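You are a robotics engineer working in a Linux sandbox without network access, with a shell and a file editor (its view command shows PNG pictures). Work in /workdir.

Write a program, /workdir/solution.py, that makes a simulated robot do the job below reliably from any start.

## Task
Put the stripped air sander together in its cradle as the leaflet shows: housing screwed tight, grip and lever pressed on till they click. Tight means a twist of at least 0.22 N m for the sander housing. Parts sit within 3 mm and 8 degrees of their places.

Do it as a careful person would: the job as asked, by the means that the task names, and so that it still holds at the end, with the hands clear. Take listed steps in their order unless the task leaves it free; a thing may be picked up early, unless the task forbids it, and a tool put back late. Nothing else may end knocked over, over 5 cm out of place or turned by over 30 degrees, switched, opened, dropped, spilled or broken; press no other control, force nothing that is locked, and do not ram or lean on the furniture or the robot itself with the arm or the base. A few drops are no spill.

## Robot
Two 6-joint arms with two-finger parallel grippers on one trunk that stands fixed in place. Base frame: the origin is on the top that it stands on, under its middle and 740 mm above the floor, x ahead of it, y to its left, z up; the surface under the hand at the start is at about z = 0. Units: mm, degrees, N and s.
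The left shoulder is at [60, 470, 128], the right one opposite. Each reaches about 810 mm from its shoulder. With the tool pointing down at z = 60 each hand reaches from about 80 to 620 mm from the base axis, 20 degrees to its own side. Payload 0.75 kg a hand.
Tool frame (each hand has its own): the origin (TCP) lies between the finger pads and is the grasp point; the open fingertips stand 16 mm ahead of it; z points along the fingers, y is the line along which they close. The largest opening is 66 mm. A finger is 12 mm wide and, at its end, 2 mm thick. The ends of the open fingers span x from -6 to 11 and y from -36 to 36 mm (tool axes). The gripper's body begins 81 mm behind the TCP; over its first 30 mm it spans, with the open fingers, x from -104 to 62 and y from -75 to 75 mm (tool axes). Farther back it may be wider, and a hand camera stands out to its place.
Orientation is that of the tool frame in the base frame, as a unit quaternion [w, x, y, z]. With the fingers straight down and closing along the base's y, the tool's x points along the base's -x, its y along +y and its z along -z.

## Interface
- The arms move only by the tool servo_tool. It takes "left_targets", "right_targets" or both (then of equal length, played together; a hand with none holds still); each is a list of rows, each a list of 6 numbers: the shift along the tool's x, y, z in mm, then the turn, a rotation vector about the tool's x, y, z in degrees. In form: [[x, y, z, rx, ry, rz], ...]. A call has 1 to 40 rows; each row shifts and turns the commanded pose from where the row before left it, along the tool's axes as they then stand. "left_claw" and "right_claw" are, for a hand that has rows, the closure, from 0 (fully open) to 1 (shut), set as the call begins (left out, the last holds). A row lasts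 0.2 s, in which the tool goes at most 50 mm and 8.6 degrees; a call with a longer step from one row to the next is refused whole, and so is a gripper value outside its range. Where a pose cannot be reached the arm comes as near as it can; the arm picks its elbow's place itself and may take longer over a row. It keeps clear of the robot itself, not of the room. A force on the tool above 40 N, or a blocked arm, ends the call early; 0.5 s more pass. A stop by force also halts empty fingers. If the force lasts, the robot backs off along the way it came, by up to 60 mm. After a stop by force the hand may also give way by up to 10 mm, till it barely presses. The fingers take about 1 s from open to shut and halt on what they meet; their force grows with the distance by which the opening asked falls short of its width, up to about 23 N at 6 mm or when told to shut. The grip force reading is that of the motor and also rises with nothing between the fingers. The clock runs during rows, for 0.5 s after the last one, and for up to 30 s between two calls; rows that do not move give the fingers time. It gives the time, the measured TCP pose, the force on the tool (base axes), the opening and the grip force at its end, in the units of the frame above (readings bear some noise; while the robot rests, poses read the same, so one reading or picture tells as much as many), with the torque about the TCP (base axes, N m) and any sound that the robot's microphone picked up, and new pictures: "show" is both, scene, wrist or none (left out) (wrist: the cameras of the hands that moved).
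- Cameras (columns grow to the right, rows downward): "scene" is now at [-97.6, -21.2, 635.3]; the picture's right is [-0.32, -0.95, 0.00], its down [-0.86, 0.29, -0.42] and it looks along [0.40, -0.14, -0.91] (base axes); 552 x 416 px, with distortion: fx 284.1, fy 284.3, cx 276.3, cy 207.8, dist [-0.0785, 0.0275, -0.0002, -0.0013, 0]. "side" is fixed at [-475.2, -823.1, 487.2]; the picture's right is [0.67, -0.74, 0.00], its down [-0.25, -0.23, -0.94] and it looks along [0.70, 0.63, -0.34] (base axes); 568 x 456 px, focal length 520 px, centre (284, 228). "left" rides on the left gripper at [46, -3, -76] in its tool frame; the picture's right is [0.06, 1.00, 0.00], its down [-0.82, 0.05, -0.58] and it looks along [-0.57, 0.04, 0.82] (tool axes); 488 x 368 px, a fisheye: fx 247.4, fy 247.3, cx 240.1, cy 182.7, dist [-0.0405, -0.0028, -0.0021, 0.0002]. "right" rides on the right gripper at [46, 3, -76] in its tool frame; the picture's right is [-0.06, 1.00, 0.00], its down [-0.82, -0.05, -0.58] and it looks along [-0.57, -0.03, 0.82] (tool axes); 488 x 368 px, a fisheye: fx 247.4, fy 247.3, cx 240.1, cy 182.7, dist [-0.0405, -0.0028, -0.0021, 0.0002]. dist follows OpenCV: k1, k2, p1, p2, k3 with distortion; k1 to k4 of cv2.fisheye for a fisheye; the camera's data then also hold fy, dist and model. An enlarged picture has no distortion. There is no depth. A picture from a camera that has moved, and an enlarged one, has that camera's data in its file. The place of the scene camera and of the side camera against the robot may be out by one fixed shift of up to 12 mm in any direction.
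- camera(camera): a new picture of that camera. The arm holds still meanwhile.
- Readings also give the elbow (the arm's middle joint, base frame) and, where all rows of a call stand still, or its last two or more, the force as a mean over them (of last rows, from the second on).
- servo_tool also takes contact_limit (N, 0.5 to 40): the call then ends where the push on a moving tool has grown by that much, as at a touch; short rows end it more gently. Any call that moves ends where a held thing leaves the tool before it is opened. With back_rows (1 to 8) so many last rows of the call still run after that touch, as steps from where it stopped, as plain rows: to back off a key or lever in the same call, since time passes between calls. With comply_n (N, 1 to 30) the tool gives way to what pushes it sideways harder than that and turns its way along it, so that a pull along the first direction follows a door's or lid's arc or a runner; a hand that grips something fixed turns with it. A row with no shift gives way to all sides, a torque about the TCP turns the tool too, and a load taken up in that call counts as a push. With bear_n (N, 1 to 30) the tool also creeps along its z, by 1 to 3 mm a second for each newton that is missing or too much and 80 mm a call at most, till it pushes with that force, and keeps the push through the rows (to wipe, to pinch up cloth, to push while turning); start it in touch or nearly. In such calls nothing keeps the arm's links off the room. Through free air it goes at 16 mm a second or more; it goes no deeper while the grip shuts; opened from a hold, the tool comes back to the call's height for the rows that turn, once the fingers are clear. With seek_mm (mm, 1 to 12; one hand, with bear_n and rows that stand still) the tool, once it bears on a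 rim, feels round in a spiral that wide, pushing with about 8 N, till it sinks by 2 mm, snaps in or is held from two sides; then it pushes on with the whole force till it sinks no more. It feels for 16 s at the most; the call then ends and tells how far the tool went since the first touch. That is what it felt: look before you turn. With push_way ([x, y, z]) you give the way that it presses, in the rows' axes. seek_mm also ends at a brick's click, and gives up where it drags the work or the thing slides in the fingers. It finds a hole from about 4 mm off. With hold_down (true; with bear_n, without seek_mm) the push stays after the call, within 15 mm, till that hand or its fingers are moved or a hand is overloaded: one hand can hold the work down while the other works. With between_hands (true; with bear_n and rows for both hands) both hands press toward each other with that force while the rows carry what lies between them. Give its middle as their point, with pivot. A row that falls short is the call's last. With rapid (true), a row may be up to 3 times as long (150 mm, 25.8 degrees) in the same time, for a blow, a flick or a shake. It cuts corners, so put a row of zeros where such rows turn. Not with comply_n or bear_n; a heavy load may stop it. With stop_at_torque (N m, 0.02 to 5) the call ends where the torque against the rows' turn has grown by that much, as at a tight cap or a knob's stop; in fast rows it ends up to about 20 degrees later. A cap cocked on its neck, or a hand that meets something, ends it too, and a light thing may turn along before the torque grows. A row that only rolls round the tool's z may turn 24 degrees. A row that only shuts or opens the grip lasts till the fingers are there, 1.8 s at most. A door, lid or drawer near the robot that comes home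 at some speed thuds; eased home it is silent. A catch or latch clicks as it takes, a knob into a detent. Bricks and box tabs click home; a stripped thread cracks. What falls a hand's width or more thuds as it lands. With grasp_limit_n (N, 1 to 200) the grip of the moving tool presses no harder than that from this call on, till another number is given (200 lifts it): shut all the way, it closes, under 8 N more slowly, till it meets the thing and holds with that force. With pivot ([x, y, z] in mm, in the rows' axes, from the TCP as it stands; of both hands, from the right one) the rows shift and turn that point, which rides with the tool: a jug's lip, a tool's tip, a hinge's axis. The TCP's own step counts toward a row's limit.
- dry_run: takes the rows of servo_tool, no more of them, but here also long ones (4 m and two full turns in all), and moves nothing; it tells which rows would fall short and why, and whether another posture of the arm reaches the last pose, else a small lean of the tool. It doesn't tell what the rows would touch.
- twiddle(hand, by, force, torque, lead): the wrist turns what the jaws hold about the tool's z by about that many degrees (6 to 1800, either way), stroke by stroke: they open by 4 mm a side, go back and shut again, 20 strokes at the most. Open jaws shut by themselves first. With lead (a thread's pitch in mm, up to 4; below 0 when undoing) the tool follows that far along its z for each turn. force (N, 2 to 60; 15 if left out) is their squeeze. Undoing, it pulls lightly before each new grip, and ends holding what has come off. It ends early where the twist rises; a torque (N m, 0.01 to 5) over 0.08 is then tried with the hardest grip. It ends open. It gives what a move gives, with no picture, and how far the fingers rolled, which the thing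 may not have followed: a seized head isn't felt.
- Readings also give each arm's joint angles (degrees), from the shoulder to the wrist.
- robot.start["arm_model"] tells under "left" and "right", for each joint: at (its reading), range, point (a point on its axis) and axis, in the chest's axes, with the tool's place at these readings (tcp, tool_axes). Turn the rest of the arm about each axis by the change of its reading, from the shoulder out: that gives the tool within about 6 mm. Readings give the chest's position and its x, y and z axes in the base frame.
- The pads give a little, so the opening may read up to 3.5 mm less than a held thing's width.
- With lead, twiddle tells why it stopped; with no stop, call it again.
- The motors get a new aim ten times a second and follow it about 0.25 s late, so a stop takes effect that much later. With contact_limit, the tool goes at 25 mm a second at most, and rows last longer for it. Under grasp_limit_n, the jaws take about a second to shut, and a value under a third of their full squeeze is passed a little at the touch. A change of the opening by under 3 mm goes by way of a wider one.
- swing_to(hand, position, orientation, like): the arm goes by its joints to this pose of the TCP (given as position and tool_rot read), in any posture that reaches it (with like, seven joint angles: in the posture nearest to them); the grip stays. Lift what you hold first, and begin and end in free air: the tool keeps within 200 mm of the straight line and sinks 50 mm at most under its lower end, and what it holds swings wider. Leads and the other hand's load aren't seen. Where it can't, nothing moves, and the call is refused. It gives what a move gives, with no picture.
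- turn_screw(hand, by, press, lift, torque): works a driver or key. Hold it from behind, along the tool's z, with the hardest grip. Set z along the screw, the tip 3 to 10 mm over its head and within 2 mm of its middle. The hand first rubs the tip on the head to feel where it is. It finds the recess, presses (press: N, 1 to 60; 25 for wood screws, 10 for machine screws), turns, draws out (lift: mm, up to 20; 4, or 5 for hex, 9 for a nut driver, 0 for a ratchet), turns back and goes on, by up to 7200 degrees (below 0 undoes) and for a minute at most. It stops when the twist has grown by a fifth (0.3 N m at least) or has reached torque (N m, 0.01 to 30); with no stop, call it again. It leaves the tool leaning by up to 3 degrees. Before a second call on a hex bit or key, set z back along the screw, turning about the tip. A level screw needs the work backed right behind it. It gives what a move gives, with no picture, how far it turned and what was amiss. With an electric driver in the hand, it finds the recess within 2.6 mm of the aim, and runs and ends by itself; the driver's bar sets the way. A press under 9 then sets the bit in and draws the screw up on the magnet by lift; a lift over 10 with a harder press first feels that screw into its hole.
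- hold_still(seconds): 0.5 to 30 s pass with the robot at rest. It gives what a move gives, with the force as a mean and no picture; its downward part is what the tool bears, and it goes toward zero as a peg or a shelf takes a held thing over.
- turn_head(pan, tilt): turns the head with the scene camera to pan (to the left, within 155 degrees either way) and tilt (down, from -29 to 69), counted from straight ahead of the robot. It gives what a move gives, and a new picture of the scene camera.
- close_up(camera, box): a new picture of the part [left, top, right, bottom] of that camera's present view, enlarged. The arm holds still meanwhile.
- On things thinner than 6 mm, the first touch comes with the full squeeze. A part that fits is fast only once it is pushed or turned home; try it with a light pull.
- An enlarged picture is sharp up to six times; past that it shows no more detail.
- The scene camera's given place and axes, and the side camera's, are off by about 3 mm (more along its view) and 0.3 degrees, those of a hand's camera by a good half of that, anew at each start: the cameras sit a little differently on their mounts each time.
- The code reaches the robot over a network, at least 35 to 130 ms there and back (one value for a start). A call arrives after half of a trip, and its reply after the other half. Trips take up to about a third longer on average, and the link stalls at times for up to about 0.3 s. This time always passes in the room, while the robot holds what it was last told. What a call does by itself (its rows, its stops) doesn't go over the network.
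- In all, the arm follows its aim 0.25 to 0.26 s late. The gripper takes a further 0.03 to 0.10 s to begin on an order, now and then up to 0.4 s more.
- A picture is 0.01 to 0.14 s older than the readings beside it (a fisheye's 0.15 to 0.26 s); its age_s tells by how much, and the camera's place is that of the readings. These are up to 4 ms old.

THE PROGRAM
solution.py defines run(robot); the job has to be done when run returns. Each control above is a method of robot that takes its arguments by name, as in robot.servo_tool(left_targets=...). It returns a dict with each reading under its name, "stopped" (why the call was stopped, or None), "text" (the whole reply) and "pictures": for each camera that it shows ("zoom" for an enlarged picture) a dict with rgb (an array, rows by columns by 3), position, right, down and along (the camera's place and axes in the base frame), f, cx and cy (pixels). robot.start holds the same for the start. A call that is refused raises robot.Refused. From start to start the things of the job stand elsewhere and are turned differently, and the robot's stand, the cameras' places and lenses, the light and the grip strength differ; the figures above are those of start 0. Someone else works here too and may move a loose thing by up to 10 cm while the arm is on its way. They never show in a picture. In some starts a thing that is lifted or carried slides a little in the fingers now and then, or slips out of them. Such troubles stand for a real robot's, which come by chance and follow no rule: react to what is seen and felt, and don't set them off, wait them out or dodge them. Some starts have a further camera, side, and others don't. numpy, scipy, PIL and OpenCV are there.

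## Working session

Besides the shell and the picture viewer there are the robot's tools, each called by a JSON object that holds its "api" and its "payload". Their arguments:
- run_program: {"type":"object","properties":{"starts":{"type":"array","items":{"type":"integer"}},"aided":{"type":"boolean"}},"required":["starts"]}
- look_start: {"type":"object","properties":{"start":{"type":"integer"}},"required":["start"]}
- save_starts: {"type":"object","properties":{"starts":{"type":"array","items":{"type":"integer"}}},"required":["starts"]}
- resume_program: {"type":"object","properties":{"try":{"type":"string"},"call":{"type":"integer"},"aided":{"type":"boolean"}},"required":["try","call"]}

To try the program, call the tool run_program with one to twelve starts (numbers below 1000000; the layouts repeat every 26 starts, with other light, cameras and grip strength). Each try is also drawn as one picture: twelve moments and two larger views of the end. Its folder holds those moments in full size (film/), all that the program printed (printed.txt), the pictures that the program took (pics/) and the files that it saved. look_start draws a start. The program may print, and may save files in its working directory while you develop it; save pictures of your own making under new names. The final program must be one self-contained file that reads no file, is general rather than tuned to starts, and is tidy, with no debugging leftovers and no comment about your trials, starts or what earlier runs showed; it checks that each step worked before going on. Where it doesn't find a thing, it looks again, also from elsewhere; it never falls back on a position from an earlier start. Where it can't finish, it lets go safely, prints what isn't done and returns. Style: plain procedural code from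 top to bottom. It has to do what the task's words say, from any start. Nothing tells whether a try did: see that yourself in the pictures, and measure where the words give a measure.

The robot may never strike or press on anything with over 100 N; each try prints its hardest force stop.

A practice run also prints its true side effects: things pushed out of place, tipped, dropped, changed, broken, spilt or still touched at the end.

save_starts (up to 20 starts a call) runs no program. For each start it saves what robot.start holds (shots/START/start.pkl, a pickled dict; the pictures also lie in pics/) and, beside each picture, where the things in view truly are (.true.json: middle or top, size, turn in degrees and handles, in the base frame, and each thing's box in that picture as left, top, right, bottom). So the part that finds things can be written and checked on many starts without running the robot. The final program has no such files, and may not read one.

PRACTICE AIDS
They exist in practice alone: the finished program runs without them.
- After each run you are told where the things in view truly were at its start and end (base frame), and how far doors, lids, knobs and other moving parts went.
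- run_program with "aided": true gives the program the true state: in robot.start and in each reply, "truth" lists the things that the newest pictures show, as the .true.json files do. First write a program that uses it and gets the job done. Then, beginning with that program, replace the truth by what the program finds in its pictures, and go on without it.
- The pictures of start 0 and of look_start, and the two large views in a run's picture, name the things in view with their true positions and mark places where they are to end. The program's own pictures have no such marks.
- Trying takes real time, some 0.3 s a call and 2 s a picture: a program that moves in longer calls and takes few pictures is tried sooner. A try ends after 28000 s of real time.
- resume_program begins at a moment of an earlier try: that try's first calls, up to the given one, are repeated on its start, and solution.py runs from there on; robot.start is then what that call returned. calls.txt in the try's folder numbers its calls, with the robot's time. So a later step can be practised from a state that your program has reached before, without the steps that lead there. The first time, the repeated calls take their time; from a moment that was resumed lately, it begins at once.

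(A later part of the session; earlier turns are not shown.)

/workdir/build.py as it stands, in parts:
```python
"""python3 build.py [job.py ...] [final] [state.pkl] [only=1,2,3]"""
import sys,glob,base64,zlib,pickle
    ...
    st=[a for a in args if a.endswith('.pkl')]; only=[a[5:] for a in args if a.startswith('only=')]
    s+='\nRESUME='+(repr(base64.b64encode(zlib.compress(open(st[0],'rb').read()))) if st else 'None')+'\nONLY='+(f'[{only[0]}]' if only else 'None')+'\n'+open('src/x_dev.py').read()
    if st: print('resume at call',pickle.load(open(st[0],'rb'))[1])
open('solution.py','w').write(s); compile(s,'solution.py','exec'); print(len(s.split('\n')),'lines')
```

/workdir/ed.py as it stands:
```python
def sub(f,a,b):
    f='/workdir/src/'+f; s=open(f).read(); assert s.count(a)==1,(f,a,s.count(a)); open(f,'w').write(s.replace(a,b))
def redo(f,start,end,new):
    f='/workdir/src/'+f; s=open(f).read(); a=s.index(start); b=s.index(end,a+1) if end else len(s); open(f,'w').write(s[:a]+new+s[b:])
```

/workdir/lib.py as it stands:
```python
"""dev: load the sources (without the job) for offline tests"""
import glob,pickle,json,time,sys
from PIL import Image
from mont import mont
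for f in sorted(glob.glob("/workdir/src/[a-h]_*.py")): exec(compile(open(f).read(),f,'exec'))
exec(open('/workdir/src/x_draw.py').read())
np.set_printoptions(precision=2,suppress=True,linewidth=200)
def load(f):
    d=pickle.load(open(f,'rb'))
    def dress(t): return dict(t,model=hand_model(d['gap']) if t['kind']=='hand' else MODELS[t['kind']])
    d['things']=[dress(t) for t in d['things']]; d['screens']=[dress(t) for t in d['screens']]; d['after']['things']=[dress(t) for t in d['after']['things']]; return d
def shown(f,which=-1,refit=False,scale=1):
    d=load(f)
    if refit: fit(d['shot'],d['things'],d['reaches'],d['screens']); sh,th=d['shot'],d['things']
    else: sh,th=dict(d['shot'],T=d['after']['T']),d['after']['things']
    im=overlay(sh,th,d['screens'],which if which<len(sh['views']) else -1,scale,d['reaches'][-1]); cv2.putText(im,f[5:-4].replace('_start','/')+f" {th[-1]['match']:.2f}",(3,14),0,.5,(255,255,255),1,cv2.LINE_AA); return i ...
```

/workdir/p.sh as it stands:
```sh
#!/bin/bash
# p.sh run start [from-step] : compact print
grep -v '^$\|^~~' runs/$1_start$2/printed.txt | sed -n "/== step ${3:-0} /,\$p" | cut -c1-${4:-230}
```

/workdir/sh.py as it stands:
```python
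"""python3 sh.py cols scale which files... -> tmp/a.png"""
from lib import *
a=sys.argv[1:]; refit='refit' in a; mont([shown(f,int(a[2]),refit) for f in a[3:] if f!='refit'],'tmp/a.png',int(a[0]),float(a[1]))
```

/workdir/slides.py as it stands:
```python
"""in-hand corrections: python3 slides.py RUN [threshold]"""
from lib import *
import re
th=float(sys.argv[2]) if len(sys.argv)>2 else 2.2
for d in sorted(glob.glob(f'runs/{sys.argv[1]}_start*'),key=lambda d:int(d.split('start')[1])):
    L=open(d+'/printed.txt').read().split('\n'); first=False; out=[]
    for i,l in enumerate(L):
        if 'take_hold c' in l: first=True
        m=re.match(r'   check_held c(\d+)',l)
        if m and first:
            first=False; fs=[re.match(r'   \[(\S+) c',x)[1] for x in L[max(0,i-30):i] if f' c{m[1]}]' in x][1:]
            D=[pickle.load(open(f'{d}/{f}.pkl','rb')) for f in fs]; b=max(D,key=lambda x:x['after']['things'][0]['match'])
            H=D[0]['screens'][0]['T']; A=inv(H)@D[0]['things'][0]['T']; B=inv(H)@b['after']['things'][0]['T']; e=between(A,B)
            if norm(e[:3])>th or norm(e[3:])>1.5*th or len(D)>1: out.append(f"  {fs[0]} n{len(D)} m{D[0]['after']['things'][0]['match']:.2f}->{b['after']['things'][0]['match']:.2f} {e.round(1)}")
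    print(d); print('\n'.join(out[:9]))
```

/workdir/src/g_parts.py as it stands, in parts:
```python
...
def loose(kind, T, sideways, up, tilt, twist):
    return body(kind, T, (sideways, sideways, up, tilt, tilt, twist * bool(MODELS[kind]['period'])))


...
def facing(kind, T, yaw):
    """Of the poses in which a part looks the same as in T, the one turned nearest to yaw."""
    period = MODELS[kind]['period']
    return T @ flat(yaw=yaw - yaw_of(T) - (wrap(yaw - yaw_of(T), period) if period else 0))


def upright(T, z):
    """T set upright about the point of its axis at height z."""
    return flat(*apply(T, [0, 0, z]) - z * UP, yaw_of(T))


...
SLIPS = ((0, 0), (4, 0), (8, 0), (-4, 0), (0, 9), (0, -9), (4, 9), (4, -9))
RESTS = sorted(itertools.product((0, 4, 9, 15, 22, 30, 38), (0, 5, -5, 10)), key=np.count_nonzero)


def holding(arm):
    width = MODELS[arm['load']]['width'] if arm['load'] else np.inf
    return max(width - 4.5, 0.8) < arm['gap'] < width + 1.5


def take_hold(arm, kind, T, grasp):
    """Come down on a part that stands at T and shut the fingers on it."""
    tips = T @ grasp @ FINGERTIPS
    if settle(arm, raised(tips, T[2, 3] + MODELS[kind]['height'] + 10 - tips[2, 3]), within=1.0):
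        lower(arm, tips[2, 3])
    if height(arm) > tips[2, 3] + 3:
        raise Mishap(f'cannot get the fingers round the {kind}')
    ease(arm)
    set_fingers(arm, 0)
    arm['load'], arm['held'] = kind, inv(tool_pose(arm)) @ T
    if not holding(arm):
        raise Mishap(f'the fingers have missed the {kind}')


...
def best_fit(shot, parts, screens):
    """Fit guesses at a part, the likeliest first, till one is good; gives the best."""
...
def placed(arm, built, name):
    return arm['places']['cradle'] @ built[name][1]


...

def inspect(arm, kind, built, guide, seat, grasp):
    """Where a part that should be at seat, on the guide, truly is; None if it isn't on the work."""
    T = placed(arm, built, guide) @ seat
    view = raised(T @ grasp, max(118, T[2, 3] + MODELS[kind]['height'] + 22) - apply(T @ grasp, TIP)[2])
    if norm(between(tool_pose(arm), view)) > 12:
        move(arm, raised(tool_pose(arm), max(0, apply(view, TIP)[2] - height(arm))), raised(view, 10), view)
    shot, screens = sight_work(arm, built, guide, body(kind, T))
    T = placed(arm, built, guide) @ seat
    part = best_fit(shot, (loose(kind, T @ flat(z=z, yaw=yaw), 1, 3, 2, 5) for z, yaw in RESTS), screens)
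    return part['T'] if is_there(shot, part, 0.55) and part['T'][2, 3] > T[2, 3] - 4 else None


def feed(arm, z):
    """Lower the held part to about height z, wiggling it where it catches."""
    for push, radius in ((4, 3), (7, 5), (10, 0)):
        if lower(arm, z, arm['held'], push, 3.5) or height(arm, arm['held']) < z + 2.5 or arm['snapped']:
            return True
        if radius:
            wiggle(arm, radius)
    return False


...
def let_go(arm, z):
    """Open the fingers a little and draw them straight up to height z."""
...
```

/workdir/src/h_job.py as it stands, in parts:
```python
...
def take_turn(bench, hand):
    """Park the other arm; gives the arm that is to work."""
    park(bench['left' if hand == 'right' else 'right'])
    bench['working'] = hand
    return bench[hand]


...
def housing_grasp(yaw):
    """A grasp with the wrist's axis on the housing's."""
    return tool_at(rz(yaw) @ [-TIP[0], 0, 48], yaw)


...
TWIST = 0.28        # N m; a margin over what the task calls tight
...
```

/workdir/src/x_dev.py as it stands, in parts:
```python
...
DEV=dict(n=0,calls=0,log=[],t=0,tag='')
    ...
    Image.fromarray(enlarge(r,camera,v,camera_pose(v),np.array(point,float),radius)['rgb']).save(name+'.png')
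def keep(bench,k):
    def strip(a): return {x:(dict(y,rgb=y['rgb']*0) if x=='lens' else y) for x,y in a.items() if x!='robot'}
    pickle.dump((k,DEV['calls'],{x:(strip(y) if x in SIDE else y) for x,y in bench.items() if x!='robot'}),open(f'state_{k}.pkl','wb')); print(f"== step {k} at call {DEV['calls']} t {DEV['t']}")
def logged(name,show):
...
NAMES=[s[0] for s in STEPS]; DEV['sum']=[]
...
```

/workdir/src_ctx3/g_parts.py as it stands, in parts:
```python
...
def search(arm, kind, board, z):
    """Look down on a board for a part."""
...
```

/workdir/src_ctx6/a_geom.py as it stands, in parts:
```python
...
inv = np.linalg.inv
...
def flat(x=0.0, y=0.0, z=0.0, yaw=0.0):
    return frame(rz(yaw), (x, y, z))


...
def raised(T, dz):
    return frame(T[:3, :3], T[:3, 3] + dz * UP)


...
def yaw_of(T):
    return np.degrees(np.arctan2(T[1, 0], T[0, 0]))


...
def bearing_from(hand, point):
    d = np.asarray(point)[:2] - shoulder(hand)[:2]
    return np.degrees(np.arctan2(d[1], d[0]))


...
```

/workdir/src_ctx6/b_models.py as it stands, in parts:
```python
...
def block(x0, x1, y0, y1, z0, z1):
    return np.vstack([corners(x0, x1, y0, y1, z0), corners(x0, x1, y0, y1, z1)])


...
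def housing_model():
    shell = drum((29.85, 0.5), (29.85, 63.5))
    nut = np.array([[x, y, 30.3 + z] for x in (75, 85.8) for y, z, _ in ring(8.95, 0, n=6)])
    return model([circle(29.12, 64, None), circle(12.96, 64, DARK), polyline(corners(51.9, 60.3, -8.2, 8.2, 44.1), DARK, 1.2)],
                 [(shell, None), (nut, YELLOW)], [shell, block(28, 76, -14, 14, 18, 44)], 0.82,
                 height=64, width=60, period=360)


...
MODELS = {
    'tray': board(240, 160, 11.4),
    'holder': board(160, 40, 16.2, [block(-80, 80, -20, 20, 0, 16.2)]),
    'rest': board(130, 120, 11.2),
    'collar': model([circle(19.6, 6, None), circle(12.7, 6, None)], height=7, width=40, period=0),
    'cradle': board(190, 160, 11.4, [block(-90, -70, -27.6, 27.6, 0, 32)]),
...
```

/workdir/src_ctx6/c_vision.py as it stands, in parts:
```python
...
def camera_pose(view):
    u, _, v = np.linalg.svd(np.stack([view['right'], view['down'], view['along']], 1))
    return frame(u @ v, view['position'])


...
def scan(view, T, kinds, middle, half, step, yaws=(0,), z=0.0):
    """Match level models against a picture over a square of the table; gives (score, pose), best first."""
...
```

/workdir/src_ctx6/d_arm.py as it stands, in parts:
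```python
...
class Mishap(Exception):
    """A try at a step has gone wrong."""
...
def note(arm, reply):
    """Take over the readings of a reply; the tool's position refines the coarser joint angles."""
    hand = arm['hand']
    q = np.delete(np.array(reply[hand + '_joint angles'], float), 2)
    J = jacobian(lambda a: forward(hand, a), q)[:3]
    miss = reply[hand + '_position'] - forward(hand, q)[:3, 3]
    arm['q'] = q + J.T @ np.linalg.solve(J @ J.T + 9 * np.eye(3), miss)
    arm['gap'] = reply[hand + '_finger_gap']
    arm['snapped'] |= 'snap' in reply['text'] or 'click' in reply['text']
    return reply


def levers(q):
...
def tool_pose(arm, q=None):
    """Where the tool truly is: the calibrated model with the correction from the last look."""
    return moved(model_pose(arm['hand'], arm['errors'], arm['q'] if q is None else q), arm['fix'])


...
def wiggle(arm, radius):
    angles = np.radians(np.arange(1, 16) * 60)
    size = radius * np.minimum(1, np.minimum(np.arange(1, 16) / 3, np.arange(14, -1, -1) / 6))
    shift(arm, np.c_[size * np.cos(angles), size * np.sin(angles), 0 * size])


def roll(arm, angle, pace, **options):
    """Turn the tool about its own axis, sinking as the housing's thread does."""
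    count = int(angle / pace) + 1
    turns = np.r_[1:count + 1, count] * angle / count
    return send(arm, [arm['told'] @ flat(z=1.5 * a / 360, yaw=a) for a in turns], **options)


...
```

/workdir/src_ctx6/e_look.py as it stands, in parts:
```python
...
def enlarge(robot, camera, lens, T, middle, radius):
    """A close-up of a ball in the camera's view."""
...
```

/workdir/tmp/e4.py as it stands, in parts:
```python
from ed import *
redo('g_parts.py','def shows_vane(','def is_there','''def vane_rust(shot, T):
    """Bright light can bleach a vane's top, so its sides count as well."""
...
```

View /workdir/tmp/a.png

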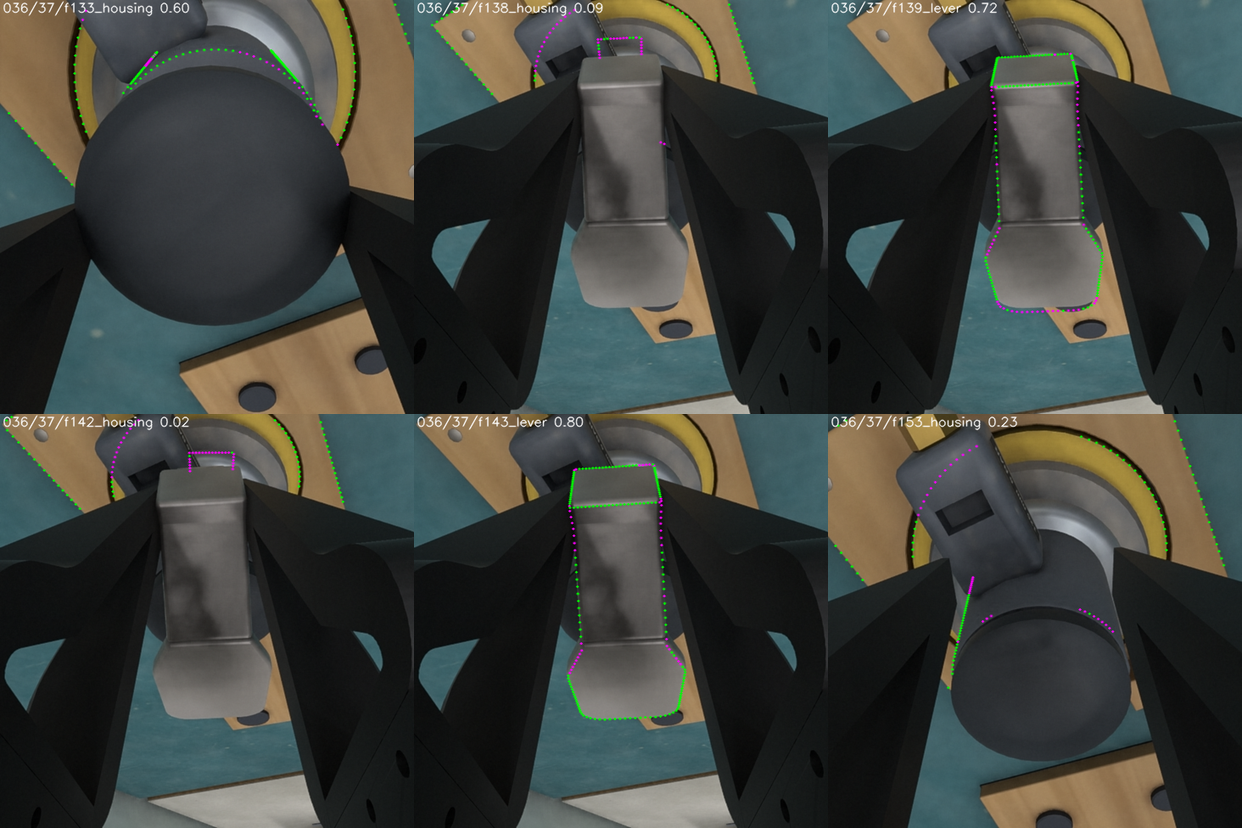

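```bash
cd /workdir && ./p.sh 036 37 14 200 | sed -n '1,/== step 15/p' | grep -v 'settle\|lower to' | tail -42; for s in 26 27 28 29 30 31 32 33 34 35 36; do ./p.sh 036 $s 14 200 | sed -n '1,/== step 15/p' | grep 'housing m\|inspect' | sed 's/.*housing m\([0-9.]*\).*/\1/; s/.*inspect.*\( [-0-9. ]*\]\)), array(\(.*\)))/(\1 \2)/' | tr -s ' ' | tr '\n' ' '; echo; done
```

```text
   roll c597 (np.float64(158.4), 0.28)
   roll c598 (np.float64(160.2), 0.48)
   [f099_foot c606] [ 0.03  0.27  0.14  0.06 -0.03  0.  ] cradle m0.97/117  foot m0.80/86 [-0.16  0.09  0.    0.    0.    0.15]
   [f100_housing c606]  housing m0.91/305 [ 0.69  0.47 -0.    0.37 -0.31  1.28]
   inspect c606 ('housing', array([ 0.69,  0.47, -0.  ,  0.37, -0.31,  1.28]), array([39.92, -9.82]))
   take_hold c614 59.4
   <servo_tool c615> | stopped in row 2 (right hand): the torque grew by the amount asked; the commanded pose is now the measured one
   roll c615 (np.float64(-132.4), -0.5)
   roll c616 (np.float64(-131.5), 0.3)
   roll c617 (np.float64(-129.2), 0.5)
   roll c618 (np.float64(-126.9), 0.6)
   [f101_foot c625] [ 0.22 -0.04 -0.03 -0.03 -0.07  0.05] cradle m0.94/126  foot m0.84/61 [-0.3  -0.04  0.    0.    0.   -0.  ]
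   [f102_housing c625]  housing m0.77/366 [-0.39 -0.36  0.16 -0.27  0.28 -0.13]
   [f103_housing c625]  housing m0.76/378 [-0.4  -0.27  0.18 -0.19  0.29  2.27]
   [f104_housing c625]  housing m0.81/360 [-0.4  -0.39  0.21 -0.3   0.29 -0.6 ]
   [f105_housing c625]  housing m0.80/392 [-0.5   0.07  0.05  0.1   0.4   3.64]
   [f106_housing c625]  housing m0.79/368 [-0.41 -0.18 -3.81 -0.11  0.32  2.29]
   [f107_housing c625]  housing m0.35/369 [-0.39 -0.41 -1.78 -0.31  0.32  1.68]
   [f108_housing c625]  housing m0.28/364 [-0.49  0.31 -0.67 -0.57  0.39  1.98]
   [f109_housing c625]  housing m0.31/354 [-0.37  0.04 -5.18  0.73  0.4   2.29]
   [f110_housing c625]  housing m0.31/350 [-0.48  0.57  0.01 -0.39  0.62  1.37]
   [f111_housing c625]  housing m0.29/348 [-0.39  0.48 -3.25 -0.49  0.51  2.01]
   [f112_housing c625]  housing m0.77/377 [-0.4  -0.16 -3.82 -0.09  0.31  2.05]
   [f113_housing c625]  housing m0.80/360 [-0.36 -0.43 -3.77 -0.33  0.26  0.54]
   [f114_housing c625]  housing m0.81/392 [-0.49  0.07 -3.93  0.1   0.4   3.64]
   [f115_housing c625]  housing m0.33/384 [-0.48  0.14 -1.89 -0.71  0.32  1.92]
   [f116_housing c625]  housing m0.36/363 [-0.19 -0.31 -1.   -0.07 -0.36 -1.33]
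   [f117_housing c625]  housing m0.36/409 [-0.55  0.83 -1.67  0.01  0.37  2.67]
   [f118_housing c625]  housing m0.31/375 [-0.46  0.21 -2.62 -0.65  0.37  1.76]
   [f119_housing c625]  housing m0.33/360 [-0.45  0.03 -2.6  -0.85  0.35 -1.07]
   [f120_housing c625]  housing m0.30/389 [-0.47  0.39 -2.98 -0.51  0.37  1.85]
   [f121_housing c625]  housing m0.28/365 [-0.47  0.38 -5.54 -0.5   0.46  1.27]
   [f122_housing c625]  housing m0.30/356 [-0.44  0.01 -5.27  0.41  0.55 -2.  ]
   [f123_housing c625]  housing m0.27/379 [-0.49  0.44 -5.04 -0.41  0.54  1.18]
   [f124_housing c625]  housing m0.28/351 [-0.41  0.32 -0.14 -0.77  0.49  0.33]
   [f125_housing c625]  housing m0.29/353 [-0.38  0.32 -0.06 -0.93  0.4   0.11]
   [f126_housing c625]  housing m0.26/362 [-0.44  0.29 -0.12 -0.81  0.56  2.51]
   [f127_housing c625]  housing m0.29/347 [-0.39  0.23 -3.13 -0.99  0.59  0.15]
   [f128_housing c625]  housing m0.30/349 [-0.43  0.54 -3.26 -0.54  0.63  1.36]
   [f129_housing c625]  housing m0.27/353 [-0.35  0.07 -2.66 -0.57  0.57  0.9 ]
   inspect c625 ('housing', array([-0.4 , -0.39,  0.21, -0.29,  0.27, -5.6 ]), array([ 39.97, -22.42]))
== step 15 at call 625 t 899.1
0.90 ( -0.34] [44.32, -2.3 ]) 0.96 ( ] [43.19, 93.76]) 0.92 ( 0.52] [ 41.92, -170.16]) 0.91 ( -0.36] [ 40.94, -75.65]) 0.83 ( 0.19] [39.89, 20.74]) 0.71 0.92 ( 7.08] [39.66, -2.7 ]) 
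0.91 ( -0.26] [44.46, -1.4 ]) 0.93 ( 1.94] [43.19, 93.08]) 0.91 ( 0.84] [ 41.96, -175.99]) 0.90 ( -0.08] [ 41.01, -84.87]) 0.95 ( ] [39.88, -0.46]) 
0.91 ( -0.39] [44.26, -2.3 ]) 0.91 ( 0.76] [43.05, 92.16]) 0.90 ( 0.88] [ 42.07, -173.58]) 0.88 ( -0.19] [ 40.96, -80.65]) 0.94 ( 0.19] [39.71, 2.2 ]) 
0.91 ( -0.12] [44.6 , -1.74]) 0.94 ( 0.46] [43.32, 93.22]) 0.88 ( 1.29] [ 42.1 , -171.95]) 0.88 ( 0.31] [ 41.18, -78.49]) 0.78 0.92 ( 2.71] [39.74, -0.92]) 
0.93 ( -0.54] [44.73, -1.97]) 0.94 ( 0.82] [43.37, 98.25]) 0.95 ( 0.07] [ 42.03, -164.18]) 0.91 ( 0.08] [ 41.31, -65.48]) 0.91 ( -0.36] [40.07, 33. ]) 0.78 0.79 0.76 0.95 ( 10.06] [39.95, -1.36]) 
0.92 ( -0.17] [44.25, -2.02]) 0.93 ( 0.84] [43.03, 96.22]) 0.91 ( 1.64] [ 41.8 , -166.44]) 0.90 ( -0.56] [ 40.88, -71.69]) 0.80 0.72 0.73 0.70 0.81 0.79 0.23 0.19 0.17 0.20 0.74 0.73 0.70 0.80 0.72 0.71 0.23 0.21 0.21 0.19 0.18 0.16 0.16 0.17 0.15 0.17 0.17 0.17 ( -0.09] [39.79, 25.62]) 0.91 ( ] [39.65, 1.36]) 
0.91 ( -0.29] [44.42, -2.11]) 0.91 ( 0.54] [43.27, 93.57]) 0.92 ( 1.43] [ 42.09, -170.01]) 0.89 ( 0.21] [ 41.31, -75.25]) 0.87 ( 0.03] [40.46, 20.35]) 0.80 0.93 ( 5.39] [39.95, -1.14]) 
0.92 ( -0.47] [44.35, -2.14]) 0.95 ( ] [43.18, 95.21]) 0.90 ( 0.74] [ 41.91, -167.75]) 0.87 ( 0.19] [ 41.29, -70.65]) 0.91 ( 1.62] [39.95, 27.92]) 0.95 ( -1.63] [39.75, 2.19]) 
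0.91 ( -0.74] [44.2 , -2.17]) 0.93 ( 0.89] [42.87, 89.78]) 0.89 ( 0.13] [ 41.66, 179.88]) 0.85 ( -0.69] [ 40.74, -89.78]) 0.93 ( 3.07] [39.67, -2.41]) 
0.91 ( -1.22] [44.39, -2.83]) 0.91 ( 1.04] [43.07, 93.59]) 0.90 ( 0.61] [ 41.91, -172.11]) 0.91 ( 0.01] [ 41.23, -77.97]) 0.87 ( -0.03] [39.87, 17.04]) 0.69 0.79 0.72 0.90 ( 8.37] [39.6 , -2.97]) 
0.91 ( -1.11] [44.57, -2.9 ]) 0.93 ( 0.96] [43.36, 93.06]) 0.91 ( 1.39] [ 42.12, -172.02]) 0.92 ( -0.66] [ 41.26, -79.61]) 0.90 ( 0.04] [40.12, 15.73]) 0.76 0.79 0.76 0.94 ( 9.56] [40.02, -3.55]) 
```

```bash
cd /workdir && ./p.sh 036 37 14 200 | sed -n '1,/== step 15/p' | grep  'roll\|stopped' | head -24; python3 sh.py 3 0.85 -1 runs/036_start37/f098_housing.pkl runs/036_start37/f100_housing.pkl runs/036_start37/f104_housing.pkl
```

```text
   roll c533 (np.float64(134.2), 0.13)
   roll c551 (np.float64(134.2), 0.11)
   roll c569 (np.float64(134.3), 0.1)
   <servo_tool c587> | stopped in row 35 (right hand): the torque grew by the amount asked; the commanded pose is now the measured one
   roll c587 (np.float64(132.4), -0.29)
   roll c588 (np.float64(133.9), 0.27)
   roll c589 (np.float64(136.2), 0.37)
   roll c590 (np.float64(138.9), 0.37)
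   roll c591 (np.float64(141.7), 0.38)
   roll c592 (np.float64(144.3), 0.46)
   roll c593 (np.float64(146.6), 0.51)
   roll c594 (np.float64(149.6), 0.47)
   roll c595 (np.float64(151.6), 0.57)
   roll c596 (np.float64(154.8), 0.44)
   roll c597 (np.float64(158.4), 0.28)
   roll c598 (np.float64(160.2), 0.48)
   <servo_tool c615> | stopped in row 2 (right hand): the torque grew by the amount asked; the commanded pose is now the measured one
   roll c615 (np.float64(-132.4), -0.5)
   roll c616 (np.float64(-131.5), 0.3)
   roll c617 (np.float64(-129.2), 0.5)
   roll c618 (np.float64(-126.9), 0.6)
```

View /workdir/tmp/a.png

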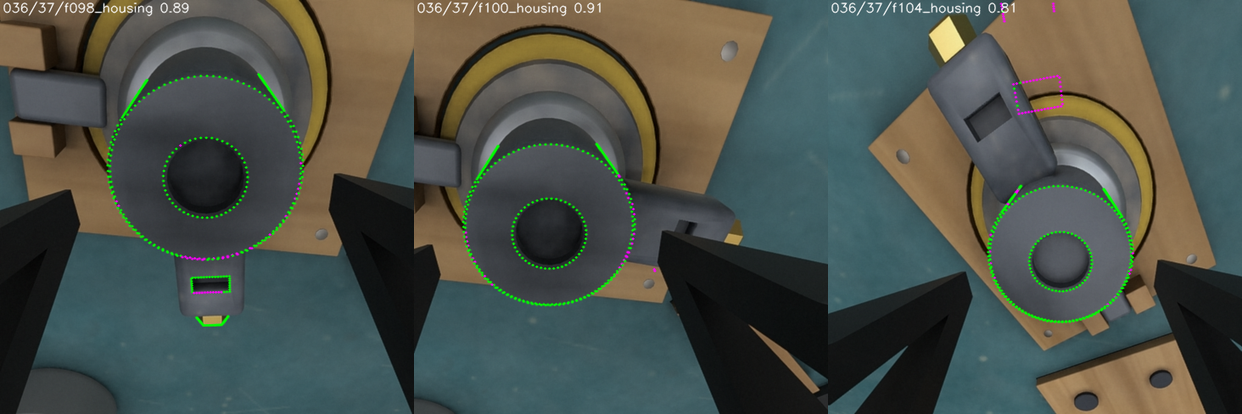

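```bash
cd /workdir && cat > tmp/e5.py <<'EOF'
from ed import *
sub('g_parts.py',"RESTS = sorted(itertools.product((0, 4, 9, 15, 22, 30, 38), (0, 5, -5, 10)), key=np.count_nonzero)\n","")
sub('g_parts.py','''def inspect(arm,''','''def resting_poses(shot, kind, T):
    """Guesses at a part that should be at T, but may stand proud or be turned."""
    yaws = np.arange(0, MODELS[kind]['period'], 2)
    for z in (0, 4, 9, 15, 22, 30, 38):
        yield raised(T, z)
        if len(yaws):
            for _, turned in scan(shot['views'][-1], shot['T'], [kind], T[:2, 3], 1, 1, yaws, T[2, 3] + z)[:1]:
                yield facing(kind, turned, yaw_of(T))


def inspect(arm,''')
sub('g_parts.py',"(loose(kind, T @ flat(z=z, yaw=yaw), 1, 3, 2, 5) for z, yaw in RESTS)","(loose(kind, guess, 1, 3, 2, 5) for guess in resting_poses(shot, kind, T))")
sub('b_models.py',"block(28, 76, -14, 14, 18, 44)], 0.82,","block(28, 76, -14, 14, 18, 44)], 0.85,")
EOF
PYTHONPATH=. python3 tmp/e5.py && cat > t33.py <<'EOF'
from lib import *
import re
for s in range(26,38):
    txt=open(f'runs/036_start{s}/printed.txt').read()
    a=txt.index('== step 14'); b=txt.index('== step 15')
    L=txt[a:b].split('\n'); firsts=[re.search(r'f\d+_housing',L[i+1]).group(0) for i,l in enumerate(L) if '_foot' in l]
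    out=[]
    for f in firsts[-2:]:
        d=load(f'runs/036_start{s}/{f}.pkl'); T=d['things'][0]['T']
        for off in (0,-20):
            t=time.time(); T2=T@flat(yaw=off)
            p=best_fit(d['shot'],(loose('housing',g,1,3,2,5) for g in resting_poses(d['shot'],'housing',T2)),d['screens'])
            out.append(f"m{p['match']:.2f} slot {p['matches'][2]:.2f} yaw {yaw_of(p['T']):6.1f} z{p['T'][2,3]:.1f} {time.time()-t:.1f}s")
    print(s,' | '.join(out))
EOF
python3 t33.py
```

```text
26 m0.83 slot 0.93 yaw  -67.1 z39.9 5.8s | m0.83 slot 0.93 yaw  -67.1 z39.9 5.8s | m0.92 slot 1.00 yaw  -90.6 z39.7 0.8s | m0.92 slot 1.00 yaw  -90.6 z39.7 0.8s
27 m0.90 slot 0.90 yaw -176.4 z41.0 0.1s | m0.90 slot 0.90 yaw -176.4 z41.0 0.8s | m0.95 slot 1.00 yaw  -92.0 z39.9 0.1s | m0.96 slot 1.00 yaw  -92.1 z39.9 0.8s
28 m0.88 slot 0.93 yaw -171.3 z41.0 0.1s | m0.88 slot 0.93 yaw -171.3 z41.0 0.8s | m0.94 slot 1.00 yaw  -88.5 z39.7 0.1s | m0.94 slot 1.00 yaw  -88.5 z39.7 0.8s
29 m0.88 slot 1.00 yaw -170.5 z41.2 0.0s | m0.88 slot 1.00 yaw -170.5 z41.2 0.8s | m0.92 slot 1.00 yaw  -93.0 z39.7 0.8s | m0.92 slot 1.00 yaw  -93.0 z39.7 0.8s
30 m0.91 slot 0.85 yaw  -57.9 z40.1 0.1s | m0.91 slot 0.88 yaw  -57.9 z40.1 0.8s | m0.96 slot 1.00 yaw  -92.3 z39.9 0.8s | m0.96 slot 1.00 yaw  -92.3 z39.9 0.8s
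31 m0.80 slot 0.90 yaw  -63.8 z39.8 5.8s | m0.81 slot 0.90 yaw  -63.8 z39.8 5.7s | m0.91 slot 1.00 yaw  -88.1 z39.6 0.1s | m0.92 slot 1.00 yaw  -88.0 z39.7 0.8s
32 m0.87 slot 0.98 yaw  -71.9 z40.5 0.1s | m0.87 slot 0.98 yaw  -71.9 z40.5 0.8s | m0.93 slot 1.00 yaw  -93.4 z40.0 0.8s | m0.93 slot 1.00 yaw  -93.4 z40.0 0.8s
33 m0.91 slot 0.90 yaw  -62.8 z40.0 0.1s | m0.90 slot 0.90 yaw  -62.8 z39.9 0.8s | m0.95 slot 1.00 yaw  -88.5 z39.8 0.1s | m0.95 slot 1.00 yaw  -88.5 z39.8 0.8s
34 m0.85 slot 0.90 yaw  179.5 z40.7 0.1s | m0.85 slot 0.85 yaw  179.5 z40.7 0.8s | m0.93 slot 1.00 yaw  -93.1 z39.7 0.1s | m0.93 slot 1.00 yaw  -93.1 z39.6 0.8s
35 m0.87 slot 0.95 yaw  -72.7 z39.9 0.1s | m0.85 slot 0.00 yaw  -91.4 z40.0 0.0s | m0.90 slot 1.00 yaw  -92.7 z39.6 0.8s | m0.90 slot 1.00 yaw  -92.7 z39.6 0.8s
36 m0.90 slot 1.00 yaw  -73.9 z40.1 0.1s | m0.90 slot 1.00 yaw  -73.9 z40.1 0.8s | m0.94 slot 1.00 yaw  -93.2 z40.0 0.8s | m0.94 slot 1.00 yaw  -93.2 z40.0 0.8s
37 m0.91 slot 0.00 yaw -101.6 z39.9 0.0s | m0.92 slot 0.00 yaw  118.5 z39.9 0.8s | m0.94 slot 1.00 yaw  -93.2 z39.8 0.8s | m0.94 slot 1.00 yaw  -93.2 z39.8 0.8s
```

```bash
cd /workdir && cat > tmp/e6.py <<'EOF'
from ed import *
redo('h_job.py','def tighten_housing','def find_lever','''def sight_housing(arm, built, T, yaw):
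    """Measure the housing, which should be near T, with the hand facing yaw; notes its pose and gives it."""
    work = {'foot': built['foot']}
    T = inspect(arm, 'housing', work, 'foot', inv(placed(arm, work, 'foot')) @ T, housing_grasp(yaw - yaw_of(T)))
    if T is None:
        raise Mishap('cannot make out the housing')
    built.update(work, housing=('housing', inv(arm['places']['cradle']) @ T))
    return T


def tighten_housing(bench, name):
    """Turn the housing, stroke by stroke, till the twist has built up; the wrist's own friction is taken off."""
    arm, built = take_turn(bench, 'right'), bench['built']
    ahead, idle = bearing_from('right', placed(arm, built, 'foot')[:3, 3]), [0.11]
    for _ in range(8):
        T = sight_housing(arm, built, placed(arm, built, 'housing'), ahead + 130)
        take_hold(arm, 'housing', upright(T, 48), housing_grasp(ahead + 130 - yaw_of(T)))
        reply, twists = roll(arm, 135 - arm['q'][5], 8, stop_at_torque=0.15), [0, 0]
        if not reply['stopped']:
            idle.append(reply['right_moment'][2])
        while reply['stopped'] and len(twists) < 13 and min(twists[-2:]) < TWIST + 0.08:
            twists.append(roll(arm, 2.7, 1)['right_moment'][2] - np.median(idle))
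        built['housing'] = ('housing', inv(arm['places']['cradle']) @ tool_pose(arm) @ arm['held'])
        let_go(arm, T[2, 3] + 86)
        if max(map(min, zip(twists, twists[1:]))) >= TWIST:
            if sight_housing(arm, built, placed(arm, built, 'foot') @ flat(z=40), ahead)[2, 3] > 41.3:
                raise Mishap('the housing binds before it is down')
            return
    raise Mishap('the housing does not get tight')


''')
EOF
PYTHONPATH=. python3 tmp/e6.py; for r in 034 036; do for d in runs/${r}_start*; do s=${d##*start}; echo -n "$s: "; ./p.sh $r $s 14 200 | sed -n '1,/== step 15/p' | grep 'roll c\|take_hold' | sed 's/.*take_hold.*/|/; s/.*, \(.*\))/\1/' | tr '\n' ' '; echo; done; done; ls runs/036_start37 | grep -v pkl; head -5 runs/036_start37/calls.txt
```

```text
0: | 0.09 | 0.13 | 0.07 | 0.24 | -0.32 0.34 0.26 0.27 0.37 0.45 0.44 0.49 0.48 
1: 
10: 
11: | 0.12 | 0.08 | 0.09 | -0.37 0.37 0.33 0.43 0.42 0.48 0.46 0.78 0.62 
12: | 0.13 | 0.11 | 0.1 | 0.11 | -0.37 0.35 0.4 0.45 0.46 0.5 0.46 0.79 0.71 
2: | 0.17 | 0.11 | 0.08 | -0.2 0.35 0.41 0.48 0.54 
3: | 0.12 | 0.12 | 0.08 | 0.18 | -0.36 0.35 0.44 0.42 0.49 0.46 0.48 0.71 0.86 
5: 
6: | 0.14 | 0.11 | 0.06 | 0.18 | -0.32 0.31 0.37 0.39 0.42 0.49 0.48 
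7: 
8: | 0.07 | 0.08 | 0.1 | -0.3 0.27 0.38 0.41 0.46 0.46 
9: | 0.14 | 0.09 | 0.09 | 0.15 | -0.39 0.36 0.42 0.46 0.45 0.44 0.69 0.94 
26: | 0.11 | 0.1 | 0.09 | 0.22 | -0.28 0.32 0.35 0.37 0.41 0.48 0.45 0.44 0.81 0.88 
27: | 0.09 | 0.09 | 0.14 | -0.39 0.38 0.43 0.5 0.46 0.47 0.72 
28: | 0.08 | 0.1 | 0.12 | 0.1 0.36 0.37 0.45 0.49 0.47 
29: | 0.15 | 0.1 | 0.1 | -0.22 0.31 0.34 0.39 0.48 0.46 0.42 0.8 0.73 
30: | 0.14 | 0.14 | 0.11 | 0.13 | -0.32 0.3 0.4 0.43 0.44 0.5 0.49 0.37 0.3 0.34 0.83 0.9 
31: | 0.09 | 0.11 | 0.08 | 0.17 | -0.37 0.36 0.42 0.43 0.49 0.5 
32: | 0.1 | 0.13 | 0.09 | 0.24 | -0.37 0.32 0.36 0.38 0.43 0.46 0.44 0.5 0.61 
33: | 0.07 | 0.15 | 0.12 | 0.11 | -0.31 0.34 0.44 0.48 0.48 
34: | 0.09 | 0.13 | 0.12 | -0.32 0.34 0.4 0.48 0.46 0.43 0.48 0.55 
35: | 0.09 | 0.12 | 0.08 | 0.23 | -0.31 0.27 0.38 0.4 0.44 0.46 0.46 0.63 0.33 0.63 0.9 
36: | 0.12 | 0.13 | 0.13 | 0.28 | -0.37 0.34 0.42 0.45 0.49 0.51 0.49 0.37 0.38 0.77 0.98 
37: | 0.13 | 0.11 | 0.1 | -0.29 0.27 0.37 0.37 0.38 0.46 0.51 0.47 0.57 0.44 0.28 0.48 | -0.5 0.3 0.5 0.6 
calls.txt
film
film.png
pics
printed.txt
solution.py
1 1.1 s swing_to
2 2.6 s swing_to
3 3.9 s turn_head
4 6.8 s close_up
5 8.4 s close_up
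```

```bash
cd /workdir && ./p.sh 036 35 12 200 | sed -n '1,/== step 13/p' | grep -v 'settle\|lower to' | head -24; grep -l 'left the tool' runs/0{1,2,3}*/printed.txt; python3 slides.py 036 2>&1 | tail -30
```

```text
== step 12 at call 459 t 600.8
   [f080_bearing c462]  bearing m0.77/101 [-0.61 -0.55 -0.01  0.    0.    0.  ]
   [f081_bearing c465]  bearing m0.98/101 [-2.14  0.99 -0.73  0.    0.    0.  ]
   take_hold c471 26.6
   [f082_foot c476] [-0.16  0.18 -0.08  0.02 -0.16 -0.06] cradle m1.00/97  foot m0.80/146 [-0.03 -0.07  0.    0.    0.   -0.02]
   [f083_bearing c476]  bearing m0.97/101 [ 0.51 -0.05  0.25 -0.15  0.28  0.  ]
   check_held c476 (array([ 2.58, -0.02, 19.59]), array([ 0.14,  0.06, -0.99]), 26.6)
   <servo_tool c484> | stopped in row 3 (left hand): the held thing left the tool; the commanded pose is now the measured one
   wiggle c485 (3,)
   wiggle c491 (5,)
upper bearing: the bearing has slipped out of the fingers
   [f084_foot c503] [-0.37  0.18 -0.42  0.06  0.06  0.04] cradle m1.00/116  foot m0.82/157 [ 0.87 -0.05  0.    0.    0.   -0.28]
   [f085_bearing c503]  bearing m1.00/101 [-0.14  0.15 -0.96 -0.04  0.04  0.  ]
   inspect c503 ('bearing', array([-0.14,  0.15, -0.96, -0.04,  0.04,  0.  ]), array([83.04,  0.  ]))
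== step 13 at call 503 t 670.6
runs/034_start2/printed.txt
runs/034_start6/printed.txt
runs/036_start35/printed.txt
  f047_vane n1 m0.94->0.94 [ 0.4 -2.4 -0.   0.7  1.3 -0.5]
runs/036_start27

runs/036_start28

runs/036_start29
  f074_upperplate n1 m0.96->0.96 [-0.2 -2.8 -0.3  0.8 -0.3  1. ]
  f110_lever n1 m0.79->0.79 [ 0.4  2.1 -0.6 -0.1  0.6  0.7]
runs/036_start30
  f111_grip n1 m0.89->0.89 [ 0.4 -2.5 -0.3 -0.  -0.1  0. ]
runs/036_start31

runs/036_start32
  f074_upperplate n1 m0.94->0.94 [ 0.3 -3.5 -0.   0.5  0.   0.7]
  f087_housing n8 m0.80->0.80 [-4.5  0.1 -0.  -0.3 -4.7  0.1]
  f114_grip n8 m0.61->0.61 [-3.3 -1.5  0.7  2.9 -0.3 -0. ]
runs/036_start33

runs/036_start34
  f076_upperplate n1 m0.96->0.96 [-0.  -2.2 -0.1  0.3 -0.4  0.2]
runs/036_start35

runs/036_start36
  f114_lever n1 m0.80->0.80 [ 0.2  2.6 -0.8 -0.1  1.   1.2]
runs/036_start37
  f040_rotor n1 m0.87->0.87 [-0.3 -2.7  0.2  0.1 -0.2  0.3]
  f224_lever n2 m0.63->0.71 [-0.5  2.4  3.4 -0.4  2.2 -0.5]
  f267_lever n1 m0.78->0.78 [1.2 1.3 1.1 0.4 3.8 0. ]
  f306_lever n8 m0.64->0.69 [-0.8  0.7  4.  -0.   1.5 -0. ]
  f352_lever n8 m0.46->0.63 [2.1 0.9 2.6 0.8 9.  0.5]
```

```bash
cd /workdir && ./p.sh 036 35 12 260 | sed -n '1,/== step 13/p' | sed -n '6,22p'; ./p.sh 034 2 11 200 | grep -B3 -A3 'left the tool'; ./p.sh 034 6 17 200 | grep -B4 -A3 'left the tool'
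```

```text
   take_hold c471 26.6
   [f082_foot c476] [-0.16  0.18 -0.08  0.02 -0.16 -0.06] cradle m1.00/97  foot m0.80/146 [-0.03 -0.07  0.    0.    0.   -0.02]
   [f083_bearing c476]  bearing m0.97/101 [ 0.51 -0.05  0.25 -0.15  0.28  0.  ]
   check_held c476 (array([ 2.58, -0.02, 19.59]), array([ 0.14,  0.06, -0.99]), 26.6)
   settle c481 True [1.3 0.7 2.2] [0.6 0.6 1.4] [-1.9 -0.7  0.5] [-0.5 -1.1  0.8] [ 0.6 -0.1  2. ] [ 0.1 -0.   0. ]
   <servo_tool c484> | stopped in row 3 (left hand): the held thing left the tool; the commanded pose is now the measured one
   lower to 84.5 c484 False [0.1 0.5 9.7] [0.2 0.4 6.8] [0.7 0.2 6.1] [ 0.  -0.2  0. ] F [2.8, -5.0, 3.1]
   wiggle c485 (3,)
   lower to 84.5 c490 False [ 1.2 -1.   6.7] [ 1.2 -1.1  6.6] [ 1.3 -1.1  6.7] [ 1.4 -1.2  6.7] [ 1.4 -1.2  6.6] [-1.3 -0.7 -0. ] F [-1.5, 2.5, 14.9]
   wiggle c491 (5,)
   lower to 84.5 c492 False [ 1.4 -1.3  6.6] [-1.8 -1.  -0. ] F [-0.4, 3.1, 16.8]
upper bearing: the bearing has slipped out of the fingers
   [f084_foot c503] [-0.37  0.18 -0.42  0.06  0.06  0.04] cradle m1.00/116  foot m0.82/157 [ 0.87 -0.05  0.    0.    0.   -0.28]
   [f085_bearing c503]  bearing m1.00/101 [-0.14  0.15 -0.96 -0.04  0.04  0.  ]
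   inspect c503 ('bearing', array([-0.14,  0.15, -0.96, -0.04,  0.04,  0.  ]), array([83.04,  0.  ]))
== step 13 at call 503 t 670.6
   settle c371 True [ 0.1 -0.2  2.7] [ 0.1 -0.2 -0.3]
   lower to 19.3 c375 True [ 0.1 -0.6 12.9] [-0.5 -0.3  4.9] [ 0.5 -0.6  1.9] [ 0.2 -0.5  0.5] [ 0.  -0.3 -0.4] F [1.5, 0.3, 2.3]
   take_hold c377 49.4
   <servo_tool c379> | stopped in row 8 (left hand): the held thing left the tool; the commanded pose is now the measured one
upper plate: the upper plate has slipped out of the fingers
   [f119_foot c388] [ 0.03  0.22  0.16 -0.07  0.03  0.06] cradle m1.00/108  foot m0.87/151 [0.08 0.05 0.   0.   0.   0.08]
   [f120_upperplate c388]  upper plate m0.29/296 [-0.37 -0.76 -1.98  1.37 -0.05 -1.28]
   [f133_lever c702]  lever m0.88/197 [ 1.32  0.1   0.13  0.    0.   -0.41]
   settle c703 True [ 0.6 -0.3  1.9] [ 0.1 -0.4  0.3]
   lower to 25.0 c709 True [ 0.8 -0.4 40.4] [ 0.5 -0.2 32. ] [ 0.2 -0.3 24.9] [ 1.1 -0.5 17.8] [ 0.3 -0.4  9. ] [-0.5 -0.4 -0.3] [ 0.  -0.1 -0.2] F [-0.5, 0.0, 1.4]
   take_hold c711 23.1
   <servo_tool c713> | stopped in row 17 (right hand): the held thing left the tool; the commanded pose is now the measured one
lever: the lever has slipped out of the fingers
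   [f134_housing c722] [-0.34 -0.03  0.65  0.08 -0.08  0.06] cradle m1.00/93  foot m0.95/43 [0.03 0.11 0.   0.   0.   0.  ] housing m0.50/107 [ 1.05  1.39 -0.17  0.    0.   -3.55]
   [f135_lever c722]  lever m0.34/197 [-0.18  1.15  2.11 -1.69 -0.33  3.04]
```

```bash
cd /workdir && cat > tmp/e7.py <<'EOF'
from ed import *
sub('d_arm.py',"""    arm['snapped'] |= 'snap' in reply['text'] or 'click' in reply['text']
""","""    arm['snapped'] |= 'snap' in reply['text'] or 'click' in reply['text']
    if 'left the tool' in reply['text']:
        arm['load'] = None
""")
sub('g_parts.py',"""    if not holding(arm):
        raise Mishap(f'the {kind} has slipped out of the fingers')
    shot, screens""","""    if not holding(arm):
        raise Mishap('the part has slipped out of the fingers')
    shot, screens""")
sub('g_parts.py',"""        if radius:
            wiggle(arm, radius)
    return False""","""        if not radius or not holding(arm):
            return False
        wiggle(arm, radius)""")
s=open('src/x_dev.py').read()
s=s.replace("def keep(bench,k):","def keep(bench,k,tag=''):").replace("open(f'state_{k}.pkl','wb')","open(f'state_{k}{tag}.pkl','wb')").replace('''print(f"== step {k} at''','''print(f"== step {k}{tag} at''')
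s=s.replace("    keep(bench,k)\n","    keep(bench,k); DEV['bench'],DEV['k']=bench,k\n")
open('src/x_dev.py','w').write(s)
s=open('build.py').read()
s=s.replace("    if st: print(","    if 'drops' in args: s+=open('src/y_drop.py').read()\n    if st: print(")
open('build.py','w').write(s)
EOF
PYTHONPATH=. python3 tmp/e7.py; cat > src/y_drop.py <<'EOF'
import random
_send0,_take0,_try1,_feed0,_free0=send,take_hold,try_step,feed,free_hand
def plan(robot):
    seed=int(sum(abs(v) for v in robot.start['pictures']['scene']['position'])*1000); R=random.Random(seed); DEV['R']=R
    a,b=R.random()<.5,R.random()<.5
    DEV['drops']={15,17}|({1,2} if b else {3,4})|({6,7,8,9,10} if a else {11,12})|({13} if R.random()<.5 else set())
    DEV['skip']={14}|({11,12} if a else {5,6,7,8,9,10}); print('plan',DEV['drops'])
def take_hold(arm,kind,*a):
    _take0(arm,kind,*a)
    if DEV['k'] in DEV['drops'] and kind not in('holder','collar'): DEV['drops'].discard(DEV['k']); DEV['fuse']=DEV['R'].randint(4,42); DEV['rows']=0
def drop(arm,rest):
    kind=arm['load']; at=(tool_pose(arm)@arm['held'])[:3,3]; n=DEV.pop('fuse'); arm['load']=None
    _send0(arm,(list(rest)+[arm['told'] if not len(rest) else rest[-1]]*3)[:3],min(arm['gap']+7,66))
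    DEV['dropped']=(kind,at,DEV['rows']); raise Mishap(f"DROP {kind}")
def send(arm,commands,opening=None,**o):
    if 'fuse' in DEV and arm['load']:
        n=DEV['fuse']-DEV['rows']
        if n<len(commands):
            if n>0: _send0(arm,commands[:n]); DEV['rows']+=n
            drop(arm,commands[max(n,0):])
        DEV['rows']+=len(commands)
    return _send0(arm,commands,opening,**o)
def feed(arm,z):
    if 'fuse' in DEV: drop(arm,[])
    return _feed0(arm,z)
NAME={'bearing':'bearing','lower plate':'plate','upper plate':'plate'}
def free_hand(arm):
    _free0(arm)
    if 'dropped' in DEV:
        kind,at,n=DEV.pop('dropped'); r=DEV['robot']; k=DEV['k']
        v=r.camera(camera='scene')['pictures']['scene']; z=enlarge(r,'scene',v,camera_pose(v),np.r_[at[:2],30],110); Image.fromarray(z['rgb']).save(f'drop_{k}.png')
        near=[t for t in DEV.get('truth',[]) if NAME.get(kind,kind) in t['name'] and 'rest' not in t['name'] and 'holder' not in t['name']]
        print('DROPPED',k,kind,'row',n,'from',at.round(),[{x:y for x,y in t.items() if x not in('box','handles','name')} for t in near]); keep(DEV['bench'],k,'d')
def try_step(bench,name,step,*details):
    k=NAMES.index(name)
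    if k==0: plan(bench['robot'])
    if k in DEV['skip']: return True
    DEV['bench'],DEV['k']=bench,k; keep(bench,k)
    for attempt in range(1 if 6<=k<=10 else 3):
        try: step(bench,name,*details); print('OK',name,attempt); DEV['sum'].append(f'{k}ok{attempt}'); break
        except Exception as e:
            print(f'{name}: {e!r}'); DEV.pop('fuse',None)
            try: free_hand(bench[bench['working']])
            except Exception as e: print('free',repr(e))
    else: DEV['sum'].append(f'{k}FAIL'); bench[bench['working']].update(brought=None,home=None)
    return True
EOF
python3 build.py drops; python3 - <<'EOF'
import json; print(json.load(open('/workdir/shots/0/pics/000_scene.true.json')) if 0 else '')
import glob; f=glob.glob('/workdir/shots/0/**/*scene.true.json',recursive=True)[0]; print(str(json.load(open(f)))[:700])
EOF
```

```text
1495 lines

{'time_s': 0.0, 'things': [{'name': 'ball bearing', 'centre': [185.0, 88.0, 22.0], 'size': [28.0, 28.0, 8.0], 'yaw': -105.0, 'tilt': 0, 'foot_top_z': [18.0, 26.0], 'box': [188, 226, 201, 239]}, {'name': 'ball bearing', 'centre': [205.0, 165.0, 22.0], 'size': [28.0, 28.0, 8.0], 'yaw': -105.0, 'tilt': 0, 'foot_top_z': [18.0, 26.0], 'box': [155, 228, 167, 240]}, {'name': 'bronze end plate', 'centre': [226.0, 242.0, 23.0], 'size': [50.0, 50.0, 9.0], 'yaw': -75.0, 'tilt': 180, 'foot_top_z': [18.0, 27.0], 'box': [116, 225, 139, 248]}, {'name': 'motor cylinder', 'centre': [283.0, 145.0, 29.0], 'size': [50.0, 50.0, 22.0], 'yaw': -80.0, 'tilt': 0, 'foot_top_z': [18.0, 40.0], 'box': [151, 192, 175, 21
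```

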